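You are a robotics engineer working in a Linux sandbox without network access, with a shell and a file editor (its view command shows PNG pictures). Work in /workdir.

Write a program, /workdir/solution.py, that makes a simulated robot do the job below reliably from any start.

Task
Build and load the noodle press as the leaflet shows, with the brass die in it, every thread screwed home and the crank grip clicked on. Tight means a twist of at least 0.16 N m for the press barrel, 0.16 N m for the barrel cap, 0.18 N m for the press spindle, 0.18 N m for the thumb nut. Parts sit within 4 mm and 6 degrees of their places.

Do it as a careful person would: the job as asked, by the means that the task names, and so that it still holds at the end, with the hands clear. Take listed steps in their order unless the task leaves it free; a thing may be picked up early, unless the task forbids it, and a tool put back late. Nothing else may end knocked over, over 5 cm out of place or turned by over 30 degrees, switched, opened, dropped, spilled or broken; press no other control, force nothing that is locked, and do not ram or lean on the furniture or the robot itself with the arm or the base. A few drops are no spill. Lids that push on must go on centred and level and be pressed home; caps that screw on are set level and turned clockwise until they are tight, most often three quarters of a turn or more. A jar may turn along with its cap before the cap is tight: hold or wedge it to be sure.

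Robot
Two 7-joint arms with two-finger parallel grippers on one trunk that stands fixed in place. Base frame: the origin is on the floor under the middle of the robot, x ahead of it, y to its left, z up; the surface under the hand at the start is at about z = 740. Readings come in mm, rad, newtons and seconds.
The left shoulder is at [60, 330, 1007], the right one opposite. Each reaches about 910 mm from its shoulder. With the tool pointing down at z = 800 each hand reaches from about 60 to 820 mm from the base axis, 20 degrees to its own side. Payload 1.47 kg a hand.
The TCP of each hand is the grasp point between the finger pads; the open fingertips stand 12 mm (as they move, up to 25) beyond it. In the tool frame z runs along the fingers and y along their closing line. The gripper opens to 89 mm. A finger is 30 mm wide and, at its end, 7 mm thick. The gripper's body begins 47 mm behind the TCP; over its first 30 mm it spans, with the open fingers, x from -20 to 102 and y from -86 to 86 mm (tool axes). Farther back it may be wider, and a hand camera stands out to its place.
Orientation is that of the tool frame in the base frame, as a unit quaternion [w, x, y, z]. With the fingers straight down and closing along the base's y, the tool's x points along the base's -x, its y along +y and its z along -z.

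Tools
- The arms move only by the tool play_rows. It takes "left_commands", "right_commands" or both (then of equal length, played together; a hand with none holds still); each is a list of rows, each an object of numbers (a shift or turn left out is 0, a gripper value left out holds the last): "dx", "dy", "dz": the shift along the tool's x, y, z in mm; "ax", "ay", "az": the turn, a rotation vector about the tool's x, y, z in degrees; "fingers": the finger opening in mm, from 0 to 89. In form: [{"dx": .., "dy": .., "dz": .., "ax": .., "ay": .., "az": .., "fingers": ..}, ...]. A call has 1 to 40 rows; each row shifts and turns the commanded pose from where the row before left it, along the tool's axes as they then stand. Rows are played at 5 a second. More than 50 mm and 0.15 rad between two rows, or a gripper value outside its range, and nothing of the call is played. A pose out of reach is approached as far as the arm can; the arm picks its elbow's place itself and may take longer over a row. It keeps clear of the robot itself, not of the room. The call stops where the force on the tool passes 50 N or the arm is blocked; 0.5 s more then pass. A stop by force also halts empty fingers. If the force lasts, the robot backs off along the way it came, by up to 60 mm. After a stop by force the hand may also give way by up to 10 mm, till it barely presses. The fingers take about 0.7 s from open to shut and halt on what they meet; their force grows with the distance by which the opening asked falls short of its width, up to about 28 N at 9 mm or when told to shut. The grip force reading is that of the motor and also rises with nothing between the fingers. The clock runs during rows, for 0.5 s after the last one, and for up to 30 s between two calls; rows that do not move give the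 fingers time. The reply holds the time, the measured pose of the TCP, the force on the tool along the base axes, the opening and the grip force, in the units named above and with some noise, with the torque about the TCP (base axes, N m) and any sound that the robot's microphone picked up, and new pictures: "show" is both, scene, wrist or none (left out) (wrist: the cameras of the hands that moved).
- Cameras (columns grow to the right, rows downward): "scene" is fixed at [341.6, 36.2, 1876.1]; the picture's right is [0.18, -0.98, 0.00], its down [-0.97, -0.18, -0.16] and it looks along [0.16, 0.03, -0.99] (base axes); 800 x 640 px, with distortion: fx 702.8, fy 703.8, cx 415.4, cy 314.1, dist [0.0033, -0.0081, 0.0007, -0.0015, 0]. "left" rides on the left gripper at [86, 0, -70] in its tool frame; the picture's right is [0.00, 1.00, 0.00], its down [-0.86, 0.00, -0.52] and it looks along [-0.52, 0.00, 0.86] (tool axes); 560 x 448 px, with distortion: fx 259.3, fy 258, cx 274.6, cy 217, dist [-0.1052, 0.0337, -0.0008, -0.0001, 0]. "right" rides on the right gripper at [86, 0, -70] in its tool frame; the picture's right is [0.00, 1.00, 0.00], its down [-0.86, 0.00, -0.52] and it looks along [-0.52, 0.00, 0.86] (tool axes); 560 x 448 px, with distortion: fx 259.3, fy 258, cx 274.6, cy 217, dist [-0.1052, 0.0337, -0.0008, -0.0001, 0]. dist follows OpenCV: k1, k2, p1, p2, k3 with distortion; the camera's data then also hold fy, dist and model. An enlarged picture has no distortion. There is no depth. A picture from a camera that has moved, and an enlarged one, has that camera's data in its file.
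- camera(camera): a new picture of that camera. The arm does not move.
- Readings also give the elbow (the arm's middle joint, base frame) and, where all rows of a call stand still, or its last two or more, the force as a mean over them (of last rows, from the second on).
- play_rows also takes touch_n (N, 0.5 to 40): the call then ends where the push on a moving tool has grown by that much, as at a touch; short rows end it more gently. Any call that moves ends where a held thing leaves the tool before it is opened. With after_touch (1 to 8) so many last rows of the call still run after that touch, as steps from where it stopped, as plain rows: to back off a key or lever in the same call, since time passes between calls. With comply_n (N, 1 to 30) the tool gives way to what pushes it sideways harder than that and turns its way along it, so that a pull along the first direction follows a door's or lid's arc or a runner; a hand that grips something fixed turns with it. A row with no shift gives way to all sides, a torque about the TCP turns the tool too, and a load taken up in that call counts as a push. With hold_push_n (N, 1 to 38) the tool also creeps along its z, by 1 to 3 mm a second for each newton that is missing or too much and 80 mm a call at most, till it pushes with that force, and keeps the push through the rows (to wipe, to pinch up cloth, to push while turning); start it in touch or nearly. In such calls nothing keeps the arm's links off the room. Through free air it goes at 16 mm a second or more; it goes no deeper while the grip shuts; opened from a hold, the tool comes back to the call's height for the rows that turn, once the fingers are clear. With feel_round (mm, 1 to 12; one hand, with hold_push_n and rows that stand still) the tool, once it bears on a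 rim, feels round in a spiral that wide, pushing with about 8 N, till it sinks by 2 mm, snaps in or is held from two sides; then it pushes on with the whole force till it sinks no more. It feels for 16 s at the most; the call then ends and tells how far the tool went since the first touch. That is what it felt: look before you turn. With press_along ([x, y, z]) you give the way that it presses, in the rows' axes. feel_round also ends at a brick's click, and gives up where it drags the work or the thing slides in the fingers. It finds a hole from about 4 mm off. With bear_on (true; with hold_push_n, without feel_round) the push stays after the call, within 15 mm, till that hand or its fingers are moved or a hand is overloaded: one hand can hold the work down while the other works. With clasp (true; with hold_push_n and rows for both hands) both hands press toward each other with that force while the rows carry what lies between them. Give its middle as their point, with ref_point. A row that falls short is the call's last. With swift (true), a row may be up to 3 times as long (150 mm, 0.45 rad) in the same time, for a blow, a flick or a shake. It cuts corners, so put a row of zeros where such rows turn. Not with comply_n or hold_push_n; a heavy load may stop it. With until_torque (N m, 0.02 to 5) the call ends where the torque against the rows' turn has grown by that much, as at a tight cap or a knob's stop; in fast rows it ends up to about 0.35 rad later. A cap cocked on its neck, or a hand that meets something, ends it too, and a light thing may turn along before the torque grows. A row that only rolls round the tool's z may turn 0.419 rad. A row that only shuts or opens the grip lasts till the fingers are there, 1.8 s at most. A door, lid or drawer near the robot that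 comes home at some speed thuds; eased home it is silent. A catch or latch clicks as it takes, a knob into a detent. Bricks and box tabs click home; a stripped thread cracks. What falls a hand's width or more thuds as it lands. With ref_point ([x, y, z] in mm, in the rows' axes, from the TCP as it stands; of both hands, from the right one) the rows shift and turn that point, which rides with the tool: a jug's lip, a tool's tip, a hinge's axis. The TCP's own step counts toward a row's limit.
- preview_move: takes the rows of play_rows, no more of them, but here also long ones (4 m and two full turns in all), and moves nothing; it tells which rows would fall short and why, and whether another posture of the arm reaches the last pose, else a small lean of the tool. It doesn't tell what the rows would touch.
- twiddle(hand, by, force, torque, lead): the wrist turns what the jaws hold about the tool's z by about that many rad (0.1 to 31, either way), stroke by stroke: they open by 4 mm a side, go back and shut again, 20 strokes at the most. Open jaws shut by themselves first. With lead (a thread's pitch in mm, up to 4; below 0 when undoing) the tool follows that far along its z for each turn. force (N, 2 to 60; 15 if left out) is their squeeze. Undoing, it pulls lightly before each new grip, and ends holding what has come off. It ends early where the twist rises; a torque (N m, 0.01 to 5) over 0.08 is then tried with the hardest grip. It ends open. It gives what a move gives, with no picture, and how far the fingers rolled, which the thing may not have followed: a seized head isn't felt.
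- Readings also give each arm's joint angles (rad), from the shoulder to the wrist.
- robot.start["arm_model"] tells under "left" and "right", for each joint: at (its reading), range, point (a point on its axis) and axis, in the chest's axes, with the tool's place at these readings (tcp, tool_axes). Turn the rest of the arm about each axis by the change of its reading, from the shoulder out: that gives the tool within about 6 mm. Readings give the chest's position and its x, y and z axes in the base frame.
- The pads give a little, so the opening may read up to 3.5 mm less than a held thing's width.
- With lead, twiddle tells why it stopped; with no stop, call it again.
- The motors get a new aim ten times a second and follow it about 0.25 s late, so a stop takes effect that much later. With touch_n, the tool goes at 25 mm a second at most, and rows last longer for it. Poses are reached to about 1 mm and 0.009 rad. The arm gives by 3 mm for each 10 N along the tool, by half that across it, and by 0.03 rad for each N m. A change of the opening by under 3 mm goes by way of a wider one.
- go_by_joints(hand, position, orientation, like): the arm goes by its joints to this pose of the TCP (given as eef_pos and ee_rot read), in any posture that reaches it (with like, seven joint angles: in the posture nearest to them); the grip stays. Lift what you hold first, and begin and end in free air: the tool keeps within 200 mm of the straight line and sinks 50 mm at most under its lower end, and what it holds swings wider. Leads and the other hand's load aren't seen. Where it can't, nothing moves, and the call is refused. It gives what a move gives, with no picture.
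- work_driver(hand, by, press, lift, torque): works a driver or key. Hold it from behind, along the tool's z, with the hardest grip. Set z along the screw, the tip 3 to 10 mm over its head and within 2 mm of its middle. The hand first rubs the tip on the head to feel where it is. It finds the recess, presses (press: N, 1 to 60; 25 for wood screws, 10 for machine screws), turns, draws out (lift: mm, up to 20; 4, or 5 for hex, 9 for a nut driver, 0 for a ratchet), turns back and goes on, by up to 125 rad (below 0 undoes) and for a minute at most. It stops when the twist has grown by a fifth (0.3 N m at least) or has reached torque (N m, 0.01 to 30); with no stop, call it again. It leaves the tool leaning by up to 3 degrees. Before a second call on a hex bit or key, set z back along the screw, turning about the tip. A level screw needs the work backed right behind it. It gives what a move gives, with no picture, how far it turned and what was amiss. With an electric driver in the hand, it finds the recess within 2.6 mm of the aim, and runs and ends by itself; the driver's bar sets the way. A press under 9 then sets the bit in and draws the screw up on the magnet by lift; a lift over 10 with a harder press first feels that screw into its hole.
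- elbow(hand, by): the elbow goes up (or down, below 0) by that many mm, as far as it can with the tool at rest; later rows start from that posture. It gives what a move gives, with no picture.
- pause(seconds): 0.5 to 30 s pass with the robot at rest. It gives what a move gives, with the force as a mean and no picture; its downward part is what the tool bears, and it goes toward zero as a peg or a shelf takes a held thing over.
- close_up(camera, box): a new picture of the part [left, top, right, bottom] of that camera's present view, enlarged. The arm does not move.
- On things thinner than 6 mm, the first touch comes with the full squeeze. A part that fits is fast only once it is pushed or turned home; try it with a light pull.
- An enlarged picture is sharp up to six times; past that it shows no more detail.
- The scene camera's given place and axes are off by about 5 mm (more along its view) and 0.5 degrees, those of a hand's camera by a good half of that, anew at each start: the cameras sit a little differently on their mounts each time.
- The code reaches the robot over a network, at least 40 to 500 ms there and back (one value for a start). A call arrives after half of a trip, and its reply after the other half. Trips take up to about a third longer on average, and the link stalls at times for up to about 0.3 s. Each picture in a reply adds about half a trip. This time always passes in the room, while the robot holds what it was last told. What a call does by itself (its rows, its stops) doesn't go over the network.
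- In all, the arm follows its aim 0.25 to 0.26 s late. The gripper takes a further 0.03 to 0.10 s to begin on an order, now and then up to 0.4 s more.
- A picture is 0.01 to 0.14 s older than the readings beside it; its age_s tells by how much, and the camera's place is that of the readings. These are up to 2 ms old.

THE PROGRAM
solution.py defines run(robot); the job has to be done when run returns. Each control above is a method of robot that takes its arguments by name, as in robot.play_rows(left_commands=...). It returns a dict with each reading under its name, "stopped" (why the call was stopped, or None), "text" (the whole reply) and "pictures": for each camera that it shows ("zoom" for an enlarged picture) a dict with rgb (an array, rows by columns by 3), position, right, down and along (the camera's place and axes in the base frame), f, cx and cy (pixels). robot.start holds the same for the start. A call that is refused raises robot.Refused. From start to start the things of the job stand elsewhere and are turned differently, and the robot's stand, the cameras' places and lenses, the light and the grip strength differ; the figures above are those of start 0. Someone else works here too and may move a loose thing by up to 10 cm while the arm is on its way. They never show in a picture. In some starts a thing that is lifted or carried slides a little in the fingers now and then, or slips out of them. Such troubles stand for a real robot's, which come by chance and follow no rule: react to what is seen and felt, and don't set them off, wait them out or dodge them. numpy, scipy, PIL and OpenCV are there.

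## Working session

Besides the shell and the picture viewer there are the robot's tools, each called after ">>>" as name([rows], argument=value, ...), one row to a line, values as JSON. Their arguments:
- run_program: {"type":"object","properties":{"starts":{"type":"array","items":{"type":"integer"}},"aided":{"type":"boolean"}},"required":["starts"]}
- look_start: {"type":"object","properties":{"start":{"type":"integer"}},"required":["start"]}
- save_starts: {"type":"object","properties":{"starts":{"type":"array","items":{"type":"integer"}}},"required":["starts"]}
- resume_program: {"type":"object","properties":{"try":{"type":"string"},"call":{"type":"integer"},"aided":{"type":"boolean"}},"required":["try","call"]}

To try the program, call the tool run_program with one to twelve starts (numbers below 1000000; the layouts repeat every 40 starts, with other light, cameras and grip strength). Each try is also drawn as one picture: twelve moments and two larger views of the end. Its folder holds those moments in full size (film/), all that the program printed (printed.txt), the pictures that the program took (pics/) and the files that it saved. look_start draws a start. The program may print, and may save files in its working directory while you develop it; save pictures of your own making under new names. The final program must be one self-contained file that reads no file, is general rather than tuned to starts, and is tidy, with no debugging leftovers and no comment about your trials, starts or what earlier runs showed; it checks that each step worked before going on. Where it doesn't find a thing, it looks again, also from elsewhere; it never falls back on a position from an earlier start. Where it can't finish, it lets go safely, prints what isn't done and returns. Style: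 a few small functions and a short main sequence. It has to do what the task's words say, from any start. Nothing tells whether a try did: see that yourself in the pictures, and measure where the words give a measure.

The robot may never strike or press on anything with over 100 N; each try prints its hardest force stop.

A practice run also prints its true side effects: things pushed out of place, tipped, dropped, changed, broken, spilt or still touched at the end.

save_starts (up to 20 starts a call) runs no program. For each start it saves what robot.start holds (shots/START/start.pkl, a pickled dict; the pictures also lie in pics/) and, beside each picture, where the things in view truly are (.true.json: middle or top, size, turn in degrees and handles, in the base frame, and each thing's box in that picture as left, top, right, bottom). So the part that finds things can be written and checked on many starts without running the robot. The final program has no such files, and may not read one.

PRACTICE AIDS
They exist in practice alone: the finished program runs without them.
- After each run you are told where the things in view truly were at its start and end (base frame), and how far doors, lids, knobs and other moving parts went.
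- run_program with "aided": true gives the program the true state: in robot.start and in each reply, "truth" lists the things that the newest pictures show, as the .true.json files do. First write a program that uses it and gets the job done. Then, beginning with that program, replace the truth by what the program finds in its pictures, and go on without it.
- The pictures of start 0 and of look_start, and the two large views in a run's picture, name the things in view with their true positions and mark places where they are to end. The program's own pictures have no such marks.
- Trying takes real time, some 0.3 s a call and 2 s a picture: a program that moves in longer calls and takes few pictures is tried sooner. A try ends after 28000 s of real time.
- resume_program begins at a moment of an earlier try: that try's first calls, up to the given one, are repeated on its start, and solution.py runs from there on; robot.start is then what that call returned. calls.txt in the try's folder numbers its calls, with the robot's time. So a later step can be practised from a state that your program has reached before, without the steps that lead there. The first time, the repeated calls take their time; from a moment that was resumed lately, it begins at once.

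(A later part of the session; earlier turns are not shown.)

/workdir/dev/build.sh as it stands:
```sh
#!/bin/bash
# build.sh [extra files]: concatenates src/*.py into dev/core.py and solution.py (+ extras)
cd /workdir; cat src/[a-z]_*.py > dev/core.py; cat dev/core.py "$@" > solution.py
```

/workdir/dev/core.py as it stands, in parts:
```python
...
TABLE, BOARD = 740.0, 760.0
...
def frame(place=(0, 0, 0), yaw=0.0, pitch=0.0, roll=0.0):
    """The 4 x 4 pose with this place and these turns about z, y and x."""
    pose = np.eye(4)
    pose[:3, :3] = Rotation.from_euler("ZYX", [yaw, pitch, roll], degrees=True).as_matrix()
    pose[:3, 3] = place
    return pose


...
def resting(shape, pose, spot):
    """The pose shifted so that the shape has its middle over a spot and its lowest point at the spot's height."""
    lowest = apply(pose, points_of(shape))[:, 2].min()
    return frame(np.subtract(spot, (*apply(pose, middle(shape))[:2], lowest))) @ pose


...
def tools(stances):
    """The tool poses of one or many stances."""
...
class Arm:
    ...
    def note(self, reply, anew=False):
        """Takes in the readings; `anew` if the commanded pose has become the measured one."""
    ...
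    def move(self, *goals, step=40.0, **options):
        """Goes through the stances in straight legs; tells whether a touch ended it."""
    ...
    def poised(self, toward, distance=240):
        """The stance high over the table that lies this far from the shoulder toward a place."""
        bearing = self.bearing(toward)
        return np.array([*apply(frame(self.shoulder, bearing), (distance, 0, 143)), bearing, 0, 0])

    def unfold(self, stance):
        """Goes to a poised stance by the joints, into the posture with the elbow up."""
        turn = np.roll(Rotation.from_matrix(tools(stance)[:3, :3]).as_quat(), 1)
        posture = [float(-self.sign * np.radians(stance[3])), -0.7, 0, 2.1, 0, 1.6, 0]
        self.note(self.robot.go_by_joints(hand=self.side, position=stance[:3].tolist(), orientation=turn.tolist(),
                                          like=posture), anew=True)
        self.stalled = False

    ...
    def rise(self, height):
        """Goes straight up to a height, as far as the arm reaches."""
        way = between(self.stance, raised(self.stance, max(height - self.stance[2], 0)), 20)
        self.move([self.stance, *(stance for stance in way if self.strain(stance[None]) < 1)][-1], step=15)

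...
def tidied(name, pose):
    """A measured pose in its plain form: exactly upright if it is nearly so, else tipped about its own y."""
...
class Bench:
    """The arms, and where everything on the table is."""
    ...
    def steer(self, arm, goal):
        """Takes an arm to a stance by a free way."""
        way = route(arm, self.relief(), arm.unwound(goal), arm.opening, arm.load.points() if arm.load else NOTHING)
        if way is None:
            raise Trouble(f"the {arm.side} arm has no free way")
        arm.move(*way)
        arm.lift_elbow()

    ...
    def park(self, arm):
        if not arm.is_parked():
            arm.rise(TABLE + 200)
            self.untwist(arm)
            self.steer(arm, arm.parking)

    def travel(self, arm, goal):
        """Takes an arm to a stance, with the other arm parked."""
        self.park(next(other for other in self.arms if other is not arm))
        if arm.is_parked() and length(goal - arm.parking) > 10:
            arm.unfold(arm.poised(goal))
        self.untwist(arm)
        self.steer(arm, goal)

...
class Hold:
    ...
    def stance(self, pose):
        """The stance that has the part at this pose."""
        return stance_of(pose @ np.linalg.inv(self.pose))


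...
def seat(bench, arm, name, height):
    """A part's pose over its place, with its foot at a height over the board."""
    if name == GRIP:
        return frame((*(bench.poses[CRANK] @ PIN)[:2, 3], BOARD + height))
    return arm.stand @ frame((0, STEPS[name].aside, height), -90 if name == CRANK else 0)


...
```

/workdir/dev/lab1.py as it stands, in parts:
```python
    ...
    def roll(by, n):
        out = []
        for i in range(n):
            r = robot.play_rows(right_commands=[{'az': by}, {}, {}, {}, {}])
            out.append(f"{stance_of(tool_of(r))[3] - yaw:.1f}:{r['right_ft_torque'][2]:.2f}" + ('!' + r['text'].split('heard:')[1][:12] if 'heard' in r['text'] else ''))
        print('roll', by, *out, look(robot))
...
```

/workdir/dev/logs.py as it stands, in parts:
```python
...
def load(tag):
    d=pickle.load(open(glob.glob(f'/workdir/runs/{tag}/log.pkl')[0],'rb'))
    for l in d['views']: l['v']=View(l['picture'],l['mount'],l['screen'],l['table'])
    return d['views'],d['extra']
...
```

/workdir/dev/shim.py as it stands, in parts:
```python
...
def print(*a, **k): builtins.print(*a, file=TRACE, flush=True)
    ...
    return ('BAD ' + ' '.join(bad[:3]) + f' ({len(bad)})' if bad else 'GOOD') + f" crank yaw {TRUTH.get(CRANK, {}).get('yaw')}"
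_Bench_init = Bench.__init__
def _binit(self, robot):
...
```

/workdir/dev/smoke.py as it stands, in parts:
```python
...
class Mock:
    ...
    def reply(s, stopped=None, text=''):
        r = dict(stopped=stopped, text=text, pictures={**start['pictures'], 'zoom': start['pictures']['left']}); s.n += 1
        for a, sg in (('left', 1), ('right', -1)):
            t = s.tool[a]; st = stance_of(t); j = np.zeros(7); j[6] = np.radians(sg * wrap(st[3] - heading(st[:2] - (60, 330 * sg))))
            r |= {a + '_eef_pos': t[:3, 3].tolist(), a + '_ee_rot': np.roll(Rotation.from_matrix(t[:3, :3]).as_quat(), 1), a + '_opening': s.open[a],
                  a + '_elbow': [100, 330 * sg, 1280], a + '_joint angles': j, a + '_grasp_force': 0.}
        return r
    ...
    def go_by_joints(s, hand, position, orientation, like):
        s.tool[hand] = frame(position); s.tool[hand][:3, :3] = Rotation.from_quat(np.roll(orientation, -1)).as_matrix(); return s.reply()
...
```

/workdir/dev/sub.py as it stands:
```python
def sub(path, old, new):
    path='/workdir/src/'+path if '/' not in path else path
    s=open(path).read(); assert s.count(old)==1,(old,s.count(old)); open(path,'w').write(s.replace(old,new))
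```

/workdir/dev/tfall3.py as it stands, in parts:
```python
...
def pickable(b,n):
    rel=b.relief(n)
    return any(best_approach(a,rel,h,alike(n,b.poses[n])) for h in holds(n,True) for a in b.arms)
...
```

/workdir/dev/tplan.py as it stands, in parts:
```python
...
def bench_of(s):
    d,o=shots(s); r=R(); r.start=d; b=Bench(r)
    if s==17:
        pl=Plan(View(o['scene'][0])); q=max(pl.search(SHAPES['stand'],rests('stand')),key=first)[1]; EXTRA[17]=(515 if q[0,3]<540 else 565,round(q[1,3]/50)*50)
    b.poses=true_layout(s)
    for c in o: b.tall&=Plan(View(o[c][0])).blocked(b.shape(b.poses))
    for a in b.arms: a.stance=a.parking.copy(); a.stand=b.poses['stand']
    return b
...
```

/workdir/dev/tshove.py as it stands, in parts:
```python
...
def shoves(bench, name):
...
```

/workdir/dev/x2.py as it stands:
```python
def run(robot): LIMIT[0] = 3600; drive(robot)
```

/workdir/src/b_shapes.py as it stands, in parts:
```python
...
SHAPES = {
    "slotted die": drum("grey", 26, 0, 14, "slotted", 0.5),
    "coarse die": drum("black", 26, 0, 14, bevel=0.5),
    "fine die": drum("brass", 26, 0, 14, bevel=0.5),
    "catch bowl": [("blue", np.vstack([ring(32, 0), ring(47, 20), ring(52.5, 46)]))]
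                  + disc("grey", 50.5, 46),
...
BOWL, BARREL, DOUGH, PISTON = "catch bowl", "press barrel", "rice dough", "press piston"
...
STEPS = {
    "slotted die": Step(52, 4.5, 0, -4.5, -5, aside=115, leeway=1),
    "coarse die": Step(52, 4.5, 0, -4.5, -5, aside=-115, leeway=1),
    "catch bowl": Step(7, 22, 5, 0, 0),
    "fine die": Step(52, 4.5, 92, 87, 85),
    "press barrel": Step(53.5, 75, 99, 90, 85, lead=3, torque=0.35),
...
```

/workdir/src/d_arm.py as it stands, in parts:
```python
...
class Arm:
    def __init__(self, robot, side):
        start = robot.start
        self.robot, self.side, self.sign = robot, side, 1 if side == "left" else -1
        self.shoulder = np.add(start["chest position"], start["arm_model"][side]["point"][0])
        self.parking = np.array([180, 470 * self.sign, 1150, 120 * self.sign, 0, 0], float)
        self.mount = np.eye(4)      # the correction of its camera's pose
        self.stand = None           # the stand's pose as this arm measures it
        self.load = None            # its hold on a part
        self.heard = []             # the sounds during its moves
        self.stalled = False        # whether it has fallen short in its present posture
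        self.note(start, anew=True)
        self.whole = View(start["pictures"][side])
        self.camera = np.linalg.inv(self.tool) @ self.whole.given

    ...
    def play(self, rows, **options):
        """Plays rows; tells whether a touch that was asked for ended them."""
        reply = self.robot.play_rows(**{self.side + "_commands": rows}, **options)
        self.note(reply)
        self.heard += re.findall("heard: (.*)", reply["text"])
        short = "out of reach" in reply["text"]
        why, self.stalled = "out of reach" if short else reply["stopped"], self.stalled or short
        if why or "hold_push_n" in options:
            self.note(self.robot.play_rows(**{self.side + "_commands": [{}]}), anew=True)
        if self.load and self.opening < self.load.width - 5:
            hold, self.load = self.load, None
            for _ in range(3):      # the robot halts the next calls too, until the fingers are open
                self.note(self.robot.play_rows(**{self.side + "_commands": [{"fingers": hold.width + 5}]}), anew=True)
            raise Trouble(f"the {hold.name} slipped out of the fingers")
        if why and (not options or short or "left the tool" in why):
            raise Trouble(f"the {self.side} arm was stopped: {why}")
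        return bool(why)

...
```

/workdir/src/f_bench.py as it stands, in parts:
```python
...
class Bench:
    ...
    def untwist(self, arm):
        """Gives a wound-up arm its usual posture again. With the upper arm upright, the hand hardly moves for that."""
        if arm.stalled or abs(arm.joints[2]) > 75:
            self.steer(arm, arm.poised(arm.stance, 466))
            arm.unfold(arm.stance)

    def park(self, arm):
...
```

```bash
cd /workdir/dev; cat > t_d.py <<'E'
from tshove import *
b=bench_of(20); n=DOUGH
for m in list(STEPS)[:5]: b.poses[m]=seat(b,b.arms[0],m,STEPS[m].seat); b.fitted.append(m)
for p in ((810,-98),(850,-120)):
  for yaw in (0,15,90,165):
    P=b.poses[DOUGH]=tidied(DOUGH,resting(SHAPES[DOUGH],frame(yaw=yaw,pitch=90),(*p,740)))
    S=list(shoves(b,n)); res=[]
    for way,shift in S:
        b.poses[n]=frame(shift)@P
        res.append(f'{shift[:2]}{way.arm.side[0]}{way.stance[3:5]}{"Y" if pickable(b,n) else "n"}')
    print(p,yaw,*res)
E
OMP_NUM_THREADS=1 python t_d.py; python - <<'E'
import pickle,numpy as np
d=pickle.load(open('/workdir/shots/21/start.pkl','rb'))
for s in ('left','right'):
  m=d['arm_model'][s]
  for k in m: print(k,str(m[k])[:300])
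E
```

```text
(810, -98) 0
(810, -98) 15
(810, -98) 90
(810, -98) 165
(850, -120) 0
(850, -120) 15
(850, -120) 90
(850, -120) 165
at [1.06814, -0.42412, -0.39549, 2.08357, -0.16022, 1.45438, -2.41833]
range [[-3.05433, 3.05433], [-2.02458, 2.05949], [-3.05433, 3.05433], [-0.05236, 3.15905], [-3.05433, 3.05433], [-1.65806, 3.10669], [-3.05433, 3.05433]]
point [[60.0, 330.0, 0.0], [60.0, 330.0, 0.0], [1.9, 435.7, 267.0], [40.9, 406.7, 287.0], [310.8, 184.9, 323.2], [310.8, 184.9, 323.2], [367.7, 134.6, 226.2]]
axis [[0.0, 0.0, -1.0], [0.8763, 0.4818, 0.0], [0.1983, -0.3606, -0.9114], [0.6395, 0.7523, -0.1585], [-0.7445, 0.6574, 0.1161], [0.6619, 0.7496, 0.0], [0.0, 0.0, 1.0]]
slides [False, False, False, False, False, False, False]
tcp [367.7, 134.6, 76.4]
tool_axes [[-1.0, 0.0, 0.0], [0.0, 1.0, 0.0], [0.0, 0.0, -1.0]]
at [1.12469, -0.51173, -0.44087, 2.07258, -0.21084, 1.53973, -2.40053]
range [[-3.05433, 3.05433], [-2.02458, 2.05949], [-3.05433, 3.05433], [-0.05236, 3.15905], [-3.05433, 3.05433], [-1.65806, 3.10669], [-3.05433, 3.05433]]
point [[60.0, -330.0, 0.0], [60.0, -330.0, 0.0], [-1.9, -459.4, 255.5], [36.2, -431.7, 278.7], [301.4, -211.0, 343.8], [301.4, -211.0, 343.8], [357.5, -159.7, 246.8]]
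axis [[0.0, 0.0, 1.0], [-0.9021, 0.4315, 0.0], [-0.2113, -0.4417, 0.8719], [-0.6553, 0.7259, 0.2089], [0.7374, 0.6747, -0.0311], [-0.675, 0.7378, -0.0003], [0.0002, -0.0002, -1.0]]
slides [False, False, False, False, False, False, False]
tcp [357.5, -159.8, 97.0]
tool_axes [[-1.0, 0.0, -0.0002], [0.0, 1.0, -0.0002], [0.0002, -0.0002, -1.0]]
```

```bash
cd /workdir; rm dev/t_d.py; cat > dev/x6.py <<'E'
np.set_printoptions(precision=0, suppress=True, linewidth=200)
def run(robot):
    b = Bench(robot)
    for arm in b.arms:
        arm.rise(TABLE + 300); arm.unfold(arm.poised(arm.shoulder + (1, 0, 0))); arm.move(arm.parking)
    b.poses['stand'] = frame((515, -150, 760))
    for arm in b.arms:
        for j1 in (150, 100):
            goal = np.array([488, 60 * arm.sign, 960, 0, 0, 0.])
            b.travel(arm, arm.poised(goal, 466)); print(arm.side, 'poised', arm.joints)
            turn = np.roll(Rotation.from_matrix(tools(arm.stance)[:3, :3]).as_quat(), 1)
            j = arm.joints.copy(); j[0] -= j1; j[2] += j1 * (1 if arm.side == 'right' else 1)
            arm.note(robot.go_by_joints(hand=arm.side, position=arm.stance[:3].tolist(), orientation=turn.tolist(), like=np.radians(j).tolist()), anew=True)
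            print(' flipped', arm.joints)
            for k in range(3):
                try:
                    if not k: b.steer(arm, goal); print(' at goal', arm.joints)
                    if not k and j1 == 150: b.steer(arm, arm.parking)
                    b.park(arm); print(' parked', arm.joints, arm.tool[:3, 3]); break
                except (Trouble, robot.Refused) as t: print(' !!', t, arm.joints, arm.stance)
E
bash dev/build.sh dev/x6.py
```

```text
(no output)
```

>>> run_program(starts=[22], aided=true)

```text
start 22: the program ran to its end; ended at 77 s after 28 calls; force stops 0; side effects: none; picture: runs/045_start22/film.png
truly, at the start (base frame, mm): catch bowl middle [554.0, 66.0, 763.0], turned -77.0 degrees; fine die middle [783.0, -227.0, 747.0], turned 140.0 degrees; slotted die middle [668.0, -77.0, 747.0], turned -72.0 degrees; coarse die middle [693.0, 176.0, 747.0], turned 135.0 degrees; rice dough middle [341.0, -213.0, 769.0], turned 150.0 degrees; press piston middle [663.0, -515.0, 755.0], turned -49.0 degrees; press crank middle [742.0, -391.0, 759.0], turned 71.0 degrees; press barrel middle [394.0, 211.0, 792.0], turned 23.0 degrees; barrel cap middle [617.0, -401.0, 754.0], turned -122.0 degrees; press spindle middle [665.0, -164.0, 799.0], turned -111.0 degrees; thumb nut middle [473.0, -588.0, 747.0], turned -86.0 degrees; crank grip middle [634.0, -243.0, 791.0], turned -111.0 degrees; dough saucer middle [490.0, -380.0, 747.0], turned -90.0 degrees; spindle rack middle [649.0, -206.0, 761.0], turned -111.0 degrees
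truly, at the end (base frame, mm): catch bowl middle [554.0, 66.0, 763.0], turned -77.0 degrees; fine die middle [783.0, -227.0, 747.0], turned 140.0 degrees; slotted die middle [668.0, -77.0, 747.0], turned -72.0 degrees; coarse die middle [693.0, 176.0, 747.0], turned 135.0 degrees; rice dough middle [341.0, -213.0, 769.0], turned 150.0 degrees; press piston middle [663.0, -515.0, 755.0], turned -49.0 degrees; press crank middle [742.0, -391.0, 759.0], turned 71.0 degrees; press barrel middle [394.0, 211.0, 792.0], turned 23.0 degrees; barrel cap middle [617.0, -401.0, 754.0], turned -122.0 degrees; press spindle middle [665.0, -164.0, 799.0], turned -111.0 degrees; thumb nut middle [473.0, -588.0, 747.0], turned -86.0 degrees; crank grip middle [634.0, -243.0, 791.0], turned -111.0 degrees
left poised [31. -1.  1. 87.  0. 93. -0.]
 flipped [32.  0.  1. 86.  0. 94.  0.]
 at goal [ 31.   8.   1. 109.  -0.  63.  32.]
 parked [ -9. -57. -16. 125. -14. 110.  97.] [ 180.  472. 1149.]
left poised [32.  0.  0. 87.  0. 93. -0.]
 flipped [32. -0.  0. 87.  0. 93.  0.]
 at goal [ 32.   8.   1. 108.   0.  64.  32.]
 parked [ -9. -56. -16. 124. -14. 111.  97.] [ 180.  471. 1157.]
right poised [32. -1.  0. 87. -0. 93.  0.]
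 flipped [32.  0.  1. 87. -0. 94.  0.]
 at goal [ 31.   7.   1. 109.   0.  63.  32.]
 parked [ -9. -57. -16. 126. -14. 109.  98.] [ 182. -469. 1147.]
right poised [32.  0.  1. 87.  0. 93. -0.]
 flipped [32. -0.  1. 87. -0. 93.  0.]
 at goal [ 31.   8.   1. 109.  -0.  64.  32.]
 parked [ -9. -56. -16. 125. -14. 111.  97.] [ 178. -470. 1154.]
```

```bash
cd /workdir; cat > dev/x6.py <<'E'
np.set_printoptions(precision=0, suppress=True, linewidth=200)
def run(robot):
    b = Bench(robot)
    for arm in b.arms:
        arm.rise(TABLE + 300); arm.unfold(arm.poised(arm.shoulder + (1, 0, 0))); arm.move(arm.parking)
    b.poses['stand'] = frame((515, -150, 760))
    for arm in b.arms[::-1]:
        for mode in (0, 1):
            goal = np.array([488, 100 * arm.sign, 1000, 0, 0, 0.])
            b.travel(arm, arm.poised(goal, 520))
            arm.note(robot.elbow(hand=arm.side, by=-12)); j = arm.joints
            arm.move(arm.poised(goal, 400)); print(arm.side, 'swivelled', j, arm.joints)
            if abs(arm.joints[2]) < 100:
                st = arm.poised(goal, 560); turn = np.roll(Rotation.from_matrix(tools(st)[:3, :3]).as_quat(), 1)
                try: arm.note(robot.go_by_joints(hand=arm.side, position=st[:3].tolist(), orientation=turn.tolist(), like=np.radians([-130, -20, 160, 65, 0, 90, 0]).tolist()), anew=True)
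                except robot.Refused as e: print(e)
            print(' flipped', arm.joints)
            for k in range(3):
                try:
                    if not k and not mode: b.steer(arm, arm.parking)
                    b.park(arm); print(' parked', arm.joints); break
                except (Trouble, robot.Refused) as t: print(' !!', t, arm.joints, arm.stance[:3])
E
bash dev/build.sh dev/x6.py
```

```text
(no output)
```

>>> run_program(starts=[23], aided=true)

```text
start 23: the program ran to its end; ended at 101 s after 36 calls; force stops 0; side effects: none; picture: runs/046_start23/film.png
truly, at the start (base frame, mm): catch bowl middle [594.0, 277.0, 763.0], turned -83.0 degrees; fine die middle [697.0, 418.0, 747.0], turned -163.0 degrees; slotted die middle [344.0, 295.0, 747.0], turned -66.0 degrees; coarse die middle [522.0, 475.0, 747.0], turned 171.0 degrees; rice dough middle [577.0, -299.0, 769.0], turned 37.0 degrees; press piston middle [377.0, -86.0, 755.0], turned 119.0 degrees; press crank middle [719.0, -237.0, 759.0], turned -48.0 degrees; press barrel middle [731.0, 249.0, 792.0], turned -178.0 degrees; barrel cap middle [375.0, -315.0, 754.0], turned 158.0 degrees; press spindle middle [667.0, 106.0, 799.0], turned -66.0 degrees; thumb nut middle [604.0, -125.0, 747.0], turned -14.0 degrees; crank grip middle [702.0, 29.0, 791.0], turned -66.0 degrees; dough saucer middle [490.0, -180.0, 747.0], turned -90.0 degrees; spindle rack middle [686.0, 65.0, 761.0], turned -66.0 degrees
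truly, at the end (base frame, mm): catch bowl middle [594.0, 277.0, 763.0], turned -83.0 degrees; fine die middle [697.0, 418.0, 747.0], turned -163.0 degrees; slotted die middle [344.0, 295.0, 747.0], turned -66.0 degrees; coarse die middle [522.0, 475.0, 747.0], turned 171.0 degrees; rice dough middle [577.0, -299.0, 769.0], turned 37.0 degrees; press piston middle [377.0, -86.0, 755.0], turned 119.0 degrees; press crank middle [719.0, -237.0, 759.0], turned -48.0 degrees; press barrel middle [731.0, 249.0, 792.0], turned -178.0 degrees; barrel cap middle [375.0, -315.0, 754.0], turned 158.0 degrees; press spindle middle [667.0, 106.0, 799.0], turned -66.0 degrees; thumb nut middle [604.0, -125.0, 747.0], turned -14.0 degrees; crank grip middle [702.0, 29.0, 791.0], turned -66.0 degrees
right swivelled [-16.  18.  58.  72. -15.  98.  10.] [-30. -21.  45. 100.  15.  95. -13.]
 flipped [-133.  -25.  150.   56.   12.  102.   -7.]
 parked [-151.   69.  156.  123.  -26.  121.  126.]
right swivelled [-15.  19.  57.  72. -16.  98.  10.] [-32. -21.  47. 100.  15.  95. -14.]
 flipped [-134.  -25.  151.   56.   12.  102.   -6.]
 parked [-154.   68.  157.  123.  -25.  121.  124.]
left swivelled [-16.  19.  58.  72. -16.  98.  10.] [-31. -21.  45. 100.  15.  95. -14.]
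 flipped [-133.  -25.  150.   56.   12.  102.   -6.]
 parked [-151.   69.  157.  124.  -26.  121.  126.]
left swivelled [26. 12.  3. 73. -1. 96.  1.] [ 25. -13.   3. 101.   1.  92.  -0.]
 flipped [-134.  -25.  151.   55.   12.  102.   -6.]
 parked [-153.   68.  157.  123.  -25.  120.  124.]
```

```bash
cd /workdir/dev; cat > /tmp/e.py <<'E'
from sub import sub
sub('f_bench.py', '''        """Gives a wound-up arm its usual posture again. With the upper arm upright, the hand hardly moves for that."""
        if arm.stalled or abs(arm.joints[2]) > 75:
            self.steer(arm, arm.poised(arm.stance, 466))
            arm.unfold(arm.stance)
''', '''        """Gives a wound-up arm its usual posture again, where its upper arm is upright and the hand swings least."""
        if arm.stalled or abs(arm.joints[2]) > 75:
            self.steer(arm, arm.poised(arm.stance, 490))
            arm.unfold(arm.poised(arm.stance, 400))
''')
sub('/workdir/dev/x6.py', "if not k and not mode: b.steer(arm, arm.parking)", "if not k and not mode: b.steer(arm, np.array([600, 420 * arm.sign, 1100, 0, 0, 0.])); b.steer(arm, np.array([400, 480 * arm.sign, 1100, 0, 0, 0.])); print(arm.joints)")
sub('/workdir/dev/x6.py', "[-130, -20, 160,", "[-160, -20, 174,")
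E
export PYTHONPATH=$PYTHONPATH:.; python /tmp/e.py; cd ..; bash dev/build.sh dev/x6.py
```

```text
(no output)
```

>>> run_program(starts=[23], aided=true)

```text
start 23: the program ran to its end; ended at 117 s after 46 calls; force stops 0; side effects: none; picture: runs/047_start23/film.png
truly, at the start (base frame, mm): catch bowl middle [594.0, 277.0, 763.0], turned -83.0 degrees; fine die middle [697.0, 418.0, 747.0], turned -163.0 degrees; slotted die middle [344.0, 295.0, 747.0], turned -66.0 degrees; coarse die middle [522.0, 475.0, 747.0], turned 171.0 degrees; rice dough middle [577.0, -299.0, 769.0], turned 37.0 degrees; press piston middle [377.0, -86.0, 755.0], turned 119.0 degrees; press crank middle [719.0, -237.0, 759.0], turned -48.0 degrees; press barrel middle [731.0, 249.0, 792.0], turned -178.0 degrees; barrel cap middle [375.0, -315.0, 754.0], turned 158.0 degrees; press spindle middle [667.0, 106.0, 799.0], turned -66.0 degrees; thumb nut middle [604.0, -125.0, 747.0], turned -14.0 degrees; crank grip middle [702.0, 29.0, 791.0], turned -66.0 degrees; dough saucer middle [490.0, -180.0, 747.0], turned -90.0 degrees; spindle rack middle [686.0, 65.0, 761.0], turned -66.0 degrees
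truly, at the end (base frame, mm): catch bowl middle [594.0, 277.0, 763.0], turned -83.0 degrees; fine die middle [697.0, 418.0, 747.0], turned -163.0 degrees; slotted die middle [344.0, 295.0, 747.0], turned -66.0 degrees; coarse die middle [522.0, 475.0, 747.0], turned 171.0 degrees; rice dough middle [577.0, -299.0, 769.0], turned 37.0 degrees; press piston middle [377.0, -86.0, 755.0], turned 119.0 degrees; press crank middle [719.0, -237.0, 759.0], turned -48.0 degrees; press barrel middle [731.0, 249.0, 792.0], turned -178.0 degrees; barrel cap middle [375.0, -315.0, 754.0], turned 158.0 degrees; press spindle middle [667.0, 106.0, 799.0], turned -66.0 degrees; thumb nut middle [604.0, -125.0, 747.0], turned -14.0 degrees; crank grip middle [702.0, 29.0, 791.0], turned -66.0 degrees
right swivelled [-15.  19.  57.  71. -16.  98.  11.] [-30. -20.  45. 100.  14.  95. -13.]
 flipped [-144.  -23.  167.   56.    5.  101.   -3.]
[-148.   30.  138.  114.  -19.   89.   -5.]
 parked [-30. -53.  -8. 126.  -7. 107.  83.]
right swivelled [-16.  18.  57.  72. -15.  98.  10.] [-30. -21.  45. 100.  15.  95. -14.]
 flipped [-144.  -23.  167.   56.    5.  101.   -3.]
 parked [-42. -52.  -3. 126.  -2. 106.  75.]
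left swivelled [-15.  18.  56.  72. -15.  98.   9.] [-31. -21.  46. 100.  15.  95. -14.]
 flipped [-143.  -23.  167.   56.    5.  101.   -3.]
[-148.   30.  139.  115.  -19.   88.   -5.]
 parked [-30. -53.  -8. 126.  -7. 107.  83.]
left swivelled [-15.  19.  58.  71. -16.  98.  11.] [-30. -21.  45. 100.  15.  95. -14.]
 flipped [-143.  -23.  167.   56.    5.  101.   -3.]
 parked [-44. -52.  -3. 126.  -2. 106.  74.]
```

```bash
cd /workdir/dev; cat > /tmp/e.py <<'E'
from sub import sub
sub('f_bench.py', '''        if arm.stalled or abs(arm.joints[2]) > 75:
            self.steer(arm, arm.poised(arm.stance, 490))
''', '''        if arm.stalls or abs(arm.joints[2]) > 75:
            if arm.stalls < 2:
                self.steer(arm, arm.poised(arm.stance, 490))
''')
sub('d_arm.py', 'self.stalled = False        # whether it has', 'self.stalls = 0             # how often it has')
sub('d_arm.py', '        self.stalled = False\n', '        self.stalls = 0\n')
sub('d_arm.py', '''        why, self.stalled = "out of reach" if short else reply["stopped"], self.stalled or short
''', '''        why = "out of reach" if short else reply["stopped"]
        self.stalls += short
''')
sub('/workdir/dev/shim.py', "_Bench_init = Bench.__init__", "_untwist = Bench.untwist\ndef _unt(self, arm):\n    if arm.stalls or abs(arm.joints[2]) > 75: print('UNTWIST', arm.side, arm.joints.round(), arm.stance.round())\n    _untwist(self, arm)\nBench.untwist = _unt\n_Bench_init = Bench.__init__")
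E
export PYTHONPATH=$PYTHONPATH:.; python /tmp/e.py; cd ..; bash dev/build.sh dev/shim.py dev/x2.py; cd dev; export OMP_NUM_THREADS=1; (for s in 20 22 28; do python smoke.py $s; done > /tmp/s1.txt 2>&1 & for s in 21 29 27; do python smoke.py $s 0.05; done > /tmp/s2.txt 2>&1; wait); cat /tmp/s1.txt /tmp/s2.txt
```

```text
die die bowl die barrel dough piston cap spindle crank nut grip The press is built and loaded.
20 calls 372
die die bowl die barrel dough piston cap spindle crank nut grip The press is built and loaded.
22 calls 353
die die bowl die barrel dough piston cap spindle crank nut grip The press is built and loaded.
28 calls 384
Trying again, because the slotted die is not where it was.
die die bowl Trying again, because the fine die does not sit right.
die barrel Trying again, because the rice dough does not sit right.
dough piston cap spindle crank nut grip The press is built and loaded.
21 calls 395
die die Trying again, because the catch bowl is not where it was.
bowl die barrel dough piston cap spindle crank nut grip The press is built and loaded.
29 calls 371
die die bowl die barrel dough Trying again, because the press piston is not where it was.
piston cap spindle crank nut grip The press is built and loaded.
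27 calls 390
```

>>> run_program(starts=[20,21,22,28,29,23,60,61,66,68], aided=true)

```text
start 20: the program ran to its end; ended at 1308 s after 616 calls; force stops 0; side effects: none; picture: runs/048_start20/film.png
truly, at the start (base frame, mm): catch bowl middle [464.0, 6.0, 763.0], turned 8.0 degrees; fine die middle [803.0, -1.0, 747.0], turned 120.0 degrees; slotted die middle [572.0, 342.0, 747.0], turned 41.0 degrees; coarse die middle [656.0, 153.0, 747.0], turned 53.0 degrees; rice dough middle [735.0, -99.0, 769.0], turned -120.0 degrees; press piston middle [672.0, -565.0, 755.0], turned -154.0 degrees; press crank middle [750.0, -389.0, 759.0], turned 154.0 degrees; press barrel middle [894.0, -126.0, 792.0], turned -86.0 degrees; barrel cap middle [881.0, -280.0, 754.0], turned 92.0 degrees; press spindle middle [752.0, -209.0, 799.0], turned -90.0 degrees; thumb nut middle [678.0, -293.0, 747.0], turned 146.0 degrees; crank grip middle [753.0, -294.0, 791.0], turned -90.0 degrees; dough saucer middle [590.0, -330.0, 747.0], turned -90.0 degrees
truly, at the end (base frame, mm): catch bowl middle [616.0, -100.0, 783.0], turned -37.0 degrees; fine die middle [615.0, -100.0, 852.0], turned 104.0 degrees; slotted die middle [614.0, 16.0, 762.0], turned 130.0 degrees; coarse die middle [616.0, -216.0, 762.0], turned 84.0 degrees; rice dough middle [614.0, -101.0, 888.0], turned -61.0 degrees; press crank middle [614.0, -134.0, 1047.0], turned -90.0 degrees; press barrel middle [615.0, -100.0, 898.0], turned 94.0 degrees; barrel cap middle [615.0, -100.0, 953.0], turned 107.0 degrees; press spindle middle [615.0, -100.0, 1001.0], turned -138.0 degrees; thumb nut middle [615.0, -100.0, 1048.0], turned 179.0 degrees; crank grip middle [614.0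, -170.0, 1061.0], turned -60.0 degrees
ran t1308 r1767 events 0 GOOD crank yaw -90.0

start 21: the program ran to its end; ended at 1483 s after 670 calls; force stops 0; side effects: none; picture: runs/048_start21/film.png
truly, at the start (base frame, mm): catch bowl middle [561.0, 97.0, 763.0], turned -84.0 degrees; fine die middle [787.0, 46.0, 747.0], turned -147.0 degrees; slotted die middle [596.0, 304.0, 747.0], turned -94.0 degrees; coarse die middle [685.0, 163.0, 747.0], turned -40.0 degrees; rice dough middle [684.0, -18.0, 769.0], turned 5.0 degrees; press piston middle [837.0, -304.0, 755.0], turned -136.0 degrees; press crank middle [866.0, -158.0, 759.0], turned 111.0 degrees; press barrel middle [753.0, 260.0, 792.0], turned 12.0 degrees; barrel cap middle [556.0, -439.0, 754.0], turned 44.0 degrees; press spindle middle [681.0, -109.0, 799.0], turned -56.0 degrees; thumb nut middle [675.0, -351.0, 747.0], turned 118.0 degrees; crank grip middle [728.0, -179.0, 791.0], turned -56.0 degrees; dough saucer middle [540.0, -330.0, 747.0], turned -90.0 degrees
truly, at the end (base frame, mm): catch bowl middle [567.0, -100.0, 783.0], turned -55.0 degrees; slotted die middle [565.0, 14.0, 762.0], turned -169.0 degrees; coarse die middle [565.0, -215.0, 762.0], turned -10.0 degrees; rice dough middle [565.0, -100.0, 888.0], turned 1.0 degrees; press crank middle [565.0, -134.0, 1047.0], turned -90.0 degrees; press barrel middle [565.0, -100.0, 898.0], turned 147.0 degrees; barrel cap middle [565.0, -100.0, 953.0], turned 89.0 degrees; press spindle middle [565.0, -100.0, 1001.0], turned -94.0 degrees; thumb nut middle [565.0, -100.0, 1048.0], turned 117.0 degrees; crank grip middle [566.0, -170.0, 1061.0], turned -123.0 degrees
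ran t1483 r1866 events 2 GOOD crank yaw -90.0

start 22: the program ran to its end; ended at 1297 s after 640 calls; force stops 0; side effects: none; picture: runs/048_start22/film.png
truly, at the start (base frame, mm): catch bowl middle [554.0, 66.0, 763.0], turned -77.0 degrees; fine die middle [783.0, -227.0, 747.0], turned 140.0 degrees; slotted die middle [668.0, -77.0, 747.0], turned -72.0 degrees; coarse die middle [693.0, 176.0, 747.0], turned 135.0 degrees; rice dough middle [341.0, -213.0, 769.0], turned 150.0 degrees; press piston middle [663.0, -515.0, 755.0], turned -49.0 degrees; press crank middle [742.0, -391.0, 759.0], turned 71.0 degrees; press barrel middle [394.0, 211.0, 792.0], turned 23.0 degrees; barrel cap middle [617.0, -401.0, 754.0], turned -122.0 degrees; press spindle middle [665.0, -164.0, 799.0], turned -111.0 degrees; thumb nut middle [473.0, -588.0, 747.0], turned -86.0 degrees; crank grip middle [634.0, -243.0, 791.0], turned -111.0 degrees; dough saucer middle [490.0, -380.0, 747.0], turned -90.0 degrees; spindle rack middle [649.0, -206.0, 761.0], turned -111.0 degrees
truly, at the end (base frame, mm): catch bowl middle [516.0, -150.0, 783.0], turned -118.0 degrees; slotted die middle [514.0, -35.0, 762.0], turned -28.0 degrees; coarse die middle [514.0, -265.0, 762.0], turned 165.0 degrees; press crank middle [515.0, -184.0, 1047.0], turned -91.0 degrees; press barrel middle [515.0, -150.0, 898.0], turned 159.0 degrees; barrel cap middle [515.0, -150.0, 953.0], turned -103.0 degrees; press spindle middle [515.0, -150.0, 1001.0], turned -162.0 degrees; thumb nut middle [515.0, -150.0, 1048.0], turned -65.0 degrees; crank grip middle [514.0, -220.0, 1061.0], turned -75.0 degrees
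ran t1296 r1789 events 0 GOOD crank yaw -91.0

start 28: the program ran to its end; ended at 1400 s after 645 calls; force stops 0; side effects: none; picture: runs/048_start28/film.png
truly, at the start (base frame, mm): catch bowl middle [537.0, 208.0, 763.0], turned -158.0 degrees; fine die middle [713.0, -53.0, 747.0], turned -85.0 degrees; slotted die middle [338.0, -91.0, 747.0], turned 170.0 degrees; coarse die middle [652.0, 46.0, 747.0], turned 71.0 degrees; rice dough middle [716.0, -417.0, 769.0], turned 16.0 degrees; press piston middle [855.0, -153.0, 755.0], turned 27.0 degrees; press crank middle [705.0, -156.0, 759.0], turned 52.0 degrees; press barrel middle [759.0, 89.0, 792.0], turned 78.0 degrees; barrel cap middle [450.0, -148.0, 754.0], turned -94.0 degrees; press spindle middle [680.0, -250.0, 799.0], turned -75.0 degrees; thumb nut middle [542.0, -509.0, 747.0], turned -83.0 degrees; crank grip middle [703.0, -332.0, 791.0], turned -75.0 degrees; dough saucer middle [540.0, -380.0, 747.0], turned -90.0 degrees
truly, at the end (base frame, mm): catch bowl middle [567.0, -150.0, 783.0], turned 126.0 degrees; slotted die middle [565.0, -36.0, 762.0], turned -145.0 degrees; coarse die middle [566.0, -266.0, 762.0], turned 109.0 degrees; press piston middle [565.0, -150.0, 932.0], turned -3.0 degrees; press crank middle [567.0, -184.0, 1047.0], turned -86.0 degrees; press barrel middle [565.0, -150.0, 898.0], turned -134.0 degrees; barrel cap middle [565.0, -150.0, 953.0], turned 130.0 degrees; press spindle middle [565.0, -150.0, 1001.0], turned -110.0 degrees; thumb nut middle [565.0, -150.0, 1048.0], turned -78.0 degrees; crank grip middle [570.0, -220.0, 1061.0], turned -61.0 degrees
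ran t1400 r2000 events 1 BAD grip[5 1 0]t0 (1) crank yaw -86.0

start 29: the program ran to its end; ended at 1319 s after 631 calls; force stops 0; side effects: none; picture: runs/048_start29/film.png
truly, at the start (base frame, mm): catch bowl middle [489.0, 80.0, 763.0], turned 4.0 degrees; fine die middle [729.0, -253.0, 747.0], turned -6.0 degrees; slotted die middle [386.0, 232.0, 747.0], turned -78.0 degrees; coarse die middle [571.0, 220.0, 747.0], turned -35.0 degrees; rice dough middle [366.0, -212.0, 769.0], turned -125.0 degrees; press piston middle [574.0, -506.0, 755.0], turned 45.0 degrees; press crank middle [680.0, -21.0, 759.0], turned -24.0 degrees; press barrel middle [720.0, 88.0, 792.0], turned -43.0 degrees; barrel cap middle [667.0, -478.0, 754.0], turned -146.0 degrees; press spindle middle [630.0, -156.0, 799.0], turned -89.0 degrees; thumb nut middle [578.0, -384.0, 747.0], turned 13.0 degrees; crank grip middle [632.0, -241.0, 791.0], turned -89.0 degrees; dough saucer middle [490.0, -380.0, 747.0], turned -90.0 degrees; spindle rack middle [631.0, -201.0, 761.0], turned -89.0 degrees
truly, at the end (base frame, mm): catch bowl middle [517.0, -150.0, 783.0], turned -59.0 degrees; slotted die middle [515.0, -35.0, 762.0], turned -49.0 degrees; coarse die middle [514.0, -266.0, 762.0], turned -5.0 degrees; press crank middle [514.0, -184.0, 1047.0], turned -91.0 degrees; press barrel middle [515.0, -150.0, 898.0], turned 110.0 degrees; barrel cap middle [515.0, -150.0, 953.0], turned -121.0 degrees; press spindle middle [515.0, -150.0, 1001.0], turned -137.0 degrees; thumb nut middle [515.0, -150.0, 1048.0], turned 14.0 degrees; crank grip middle [513.0, -220.0, 1061.0], turned -88.0 degrees
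ran t1319 r1727 events 1 GOOD crank yaw -91.0

start 23: the program ran to its end; ended at 1254 s after 588 calls; force stops 0; side effects: none; picture: runs/048_start23/film.png
truly, at the start (base frame, mm): catch bowl middle [594.0, 277.0, 763.0], turned -83.0 degrees; fine die middle [697.0, 418.0, 747.0], turned -163.0 degrees; slotted die middle [344.0, 295.0, 747.0], turned -66.0 degrees; coarse die middle [522.0, 475.0, 747.0], turned 171.0 degrees; rice dough middle [577.0, -299.0, 769.0], turned 37.0 degrees; press piston middle [377.0, -86.0, 755.0], turned 119.0 degrees; press crank middle [719.0, -237.0, 759.0], turned -48.0 degrees; press barrel middle [731.0, 249.0, 792.0], turned -178.0 degrees; barrel cap middle [375.0, -315.0, 754.0], turned 158.0 degrees; press spindle middle [667.0, 106.0, 799.0], turned -66.0 degrees; thumb nut middle [604.0, -125.0, 747.0], turned -14.0 degrees; crank grip middle [702.0, 29.0, 791.0], turned -66.0 degrees; dough saucer middle [490.0, -180.0, 747.0], turned -90.0 degrees; spindle rack middle [686.0, 65.0, 761.0], turned -66.0 degrees
truly, at the end (base frame, mm): catch bowl middle [517.0, 50.0, 783.0], turned -159.0 degrees; slotted die middle [515.0, 164.0, 762.0], turned 3.0 degrees; coarse die middle [514.0, -66.0, 762.0], turned 69.0 degrees; press crank middle [507.0, 17.0, 1047.0], turned -102.0 degrees; press barrel middle [515.0, 50.0, 898.0], turned -28.0 degrees; barrel cap middle [515.0, 50.0, 953.0], turned -157.0 degrees; press spindle middle [515.0, 50.0, 1001.0], turned -124.0 degrees; thumb nut middle [515.0, 50.0, 1048.0], turned 32.0 degrees; crank grip middle [500.0, -18.0, 1061.0], turned -105.0 degrees
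ran t1254 r1683 events 1 BAD crank[-8  0  0]t0 grip[-15   1   0]t0 (2) crank yaw -102.0

start 60: the program ran to its end; ended at 1288 s after 673 calls; force stops 0; side effects: none; picture: runs/048_start60/film.png
truly, at the start (base frame, mm): catch bowl middle [464.0, 6.0, 763.0], turned 8.0 degrees; fine die middle [803.0, -1.0, 747.0], turned 120.0 degrees; slotted die middle [572.0, 342.0, 747.0], turned 41.0 degrees; coarse die middle [656.0, 153.0, 747.0], turned 53.0 degrees; rice dough middle [735.0, -99.0, 769.0], turned -120.0 degrees; press piston middle [672.0, -565.0, 755.0], turned -154.0 degrees; press crank middle [750.0, -389.0, 759.0], turned 154.0 degrees; press barrel middle [894.0, -126.0, 792.0], turned -86.0 degrees; barrel cap middle [881.0, -280.0, 754.0], turned 92.0 degrees; press spindle middle [752.0, -209.0, 799.0], turned -90.0 degrees; thumb nut middle [678.0, -293.0, 747.0], turned 146.0 degrees; crank grip middle [753.0, -294.0, 791.0], turned -90.0 degrees; dough saucer middle [590.0, -330.0, 747.0], turned -90.0 degrees
truly, at the end (base frame, mm): catch bowl middle [616.0, -100.0, 783.0], turned -41.0 degrees; fine die middle [616.0, -100.0, 852.0], turned 120.0 degrees; slotted die middle [614.0, 15.0, 762.0], turned -35.0 degrees; coarse die middle [615.0, -216.0, 762.0], turned 84.0 degrees; rice dough middle [616.0, -100.0, 888.0], turned -37.0 degrees; press crank middle [614.0, -134.0, 1047.0], turned -91.0 degrees; press barrel middle [615.0, -100.0, 898.0], turned 109.0 degrees; barrel cap middle [615.0, -100.0, 953.0], turned 122.0 degrees; press spindle middle [615.0, -100.0, 1001.0], turned -121.0 degrees; thumb nut middle [615.0, -100.0, 1048.0], turned -159.0 degrees; crank grip middle [614.0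, -170.0, 1061.0], turned -75.0 degrees
ran t1288 r1751 events 0 GOOD crank yaw -91.0

start 61: the program ran to its end; ended at 1321 s after 683 calls; force stops 0; side effects: none; picture: runs/048_start61/film.png
truly, at the start (base frame, mm): catch bowl middle [561.0, 97.0, 763.0], turned -84.0 degrees; fine die middle [787.0, 46.0, 747.0], turned -147.0 degrees; slotted die middle [596.0, 304.0, 747.0], turned -94.0 degrees; coarse die middle [685.0, 163.0, 747.0], turned -40.0 degrees; rice dough middle [684.0, -18.0, 769.0], turned 5.0 degrees; press piston middle [837.0, -304.0, 755.0], turned -136.0 degrees; press crank middle [866.0, -158.0, 759.0], turned 111.0 degrees; press barrel middle [753.0, 260.0, 792.0], turned 12.0 degrees; barrel cap middle [556.0, -439.0, 754.0], turned 44.0 degrees; press spindle middle [681.0, -109.0, 799.0], turned -56.0 degrees; thumb nut middle [674.0, -351.0, 747.0], turned 118.0 degrees; crank grip middle [728.0, -179.0, 791.0], turned -56.0 degrees; dough saucer middle [540.0, -330.0, 747.0], turned -90.0 degrees; spindle rack middle [706.0, -146.0, 761.0], turned -56.0 degrees
truly, at the end (base frame, mm): catch bowl middle [567.0, -100.0, 783.0], turned -56.0 degrees; slotted die middle [564.0, 14.0, 762.0], turned -19.0 degrees; coarse die middle [565.0, -216.0, 762.0], turned -9.0 degrees; rice dough middle [564.0, -99.0, 888.0], turned 1.0 degrees; press crank middle [565.0, -134.0, 1047.0], turned -91.0 degrees; press barrel middle [565.0, -100.0, 898.0], turned 147.0 degrees; barrel cap middle [565.0, -100.0, 953.0], turned 90.0 degrees; press spindle middle [565.0, -100.0, 1001.0], turned -93.0 degrees; thumb nut middle [565.0, -100.0, 1048.0], turned 113.0 degrees; crank grip middle [564.0,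 -170.0, 1061.0], turned -133.0 degrees
ran t1321 r1792 events 2 GOOD crank yaw -91.0

start 66: the program ran to its end; ended at 1400 s after 687 calls; force stops 0; side effects: none; picture: runs/048_start66/film.png
truly, at the start (base frame, mm): catch bowl middle [462.0, 98.0, 763.0], turned -121.0 degrees; fine die middle [800.0, 1.0, 747.0], turned 170.0 degrees; slotted die middle [727.0, 174.0, 747.0], turned -157.0 degrees; coarse die middle [685.0, -105.0, 747.0], turned -31.0 degrees; rice dough middle [779.0, -386.0, 769.0], turned -58.0 degrees; press piston middle [416.0, -496.0, 755.0], turned -129.0 degrees; press crank middle [800.0, -131.0, 759.0], turned 84.0 degrees; press barrel middle [683.0, 62.0, 792.0], turned 90.0 degrees; barrel cap middle [582.0, -535.0, 754.0], turned -178.0 degrees; press spindle middle [673.0, -192.0, 799.0], turned -88.0 degrees; thumb nut middle [642.0, -401.0, 747.0], turned -11.0 degrees; crank grip middle [675.0, -277.0, 791.0], turned -88.0 degrees
truly, at the end (base frame, mm): catch bowl middle [567.0, -100.0, 783.0], turned 178.0 degrees; fine die middle [565.0, -101.0, 852.0], turned -175.0 degrees; slotted die middle [564.0, 15.0, 762.0], turned -81.0 degrees; coarse die middle [566.0, -216.0, 762.0], turned 15.0 degrees; press crank middle [565.0, -134.0, 1047.0], turned -91.0 degrees; press barrel middle [565.0, -100.0, 898.0], turned -106.0 degrees; barrel cap middle [565.0, -100.0, 953.0], turned -133.0 degrees; press spindle middle [565.0, -100.0, 1001.0], turned -123.0 degrees; thumb nut middle [565.0, -100.0, 1048.0], turned -15.0 degrees; crank grip middle [564.0, -170.0, 1061.0], turned -57.0 degrees
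ran t1400 r1846 events 1 GOOD crank yaw -91.0

start 68: the program ran to its end; ended at 1385 s after 657 calls; force stops 0; side effects: none; picture: runs/048_start68/film.png
truly, at the start (base frame, mm): catch bowl middle [537.0, 208.0, 763.0], turned -158.0 degrees; fine die middle [713.0, -53.0, 747.0], turned -85.0 degrees; slotted die middle [338.0, -91.0, 747.0], turned 170.0 degrees; coarse die middle [652.0, 45.0, 747.0], turned 70.0 degrees; rice dough middle [716.0, -417.0, 769.0], turned 16.0 degrees; press piston middle [855.0, -153.0, 755.0], turned 27.0 degrees; press crank middle [705.0, -156.0, 759.0], turned 52.0 degrees; press barrel middle [759.0, 89.0, 792.0], turned 78.0 degrees; barrel cap middle [450.0, -148.0, 754.0], turned -94.0 degrees; press spindle middle [680.0, -250.0, 799.0], turned -75.0 degrees; thumb nut middle [542.0, -509.0, 747.0], turned -83.0 degrees; crank grip middle [703.0, -332.0, 791.0], turned -75.0 degrees; dough saucer middle [540.0, -380.0, 747.0], turned -90.0 degrees; spindle rack middle [692.0, -294.0, 761.0], turned -75.0 degrees
truly, at the end (base frame, mm): catch bowl middle [567.0, -150.0, 783.0], turned 135.0 degrees; slotted die middle [565.0, -37.0, 762.0], turned -145.0 degrees; coarse die middle [565.0, -266.0, 762.0], turned 115.0 degrees; press piston middle [565.0, -150.0, 932.0], turned -4.0 degrees; press crank middle [568.0, -184.0, 1047.0], turned -84.0 degrees; press barrel middle [565.0, -150.0, 898.0], turned -133.0 degrees; barrel cap middle [565.0, -150.0, 953.0], turned 129.0 degrees; press spindle middle [565.0, -150.0, 1001.0], turned -108.0 degrees; thumb nut middle [565.0, -150.0, 1048.0], turned -78.0 degrees; crank grip middle [572.0, -220.0, 1061.0], turned -60.0 degrees
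ran t1384 r1907 events 1 BAD grip[7 0 0]t0 (1) crank yaw -84.0
```

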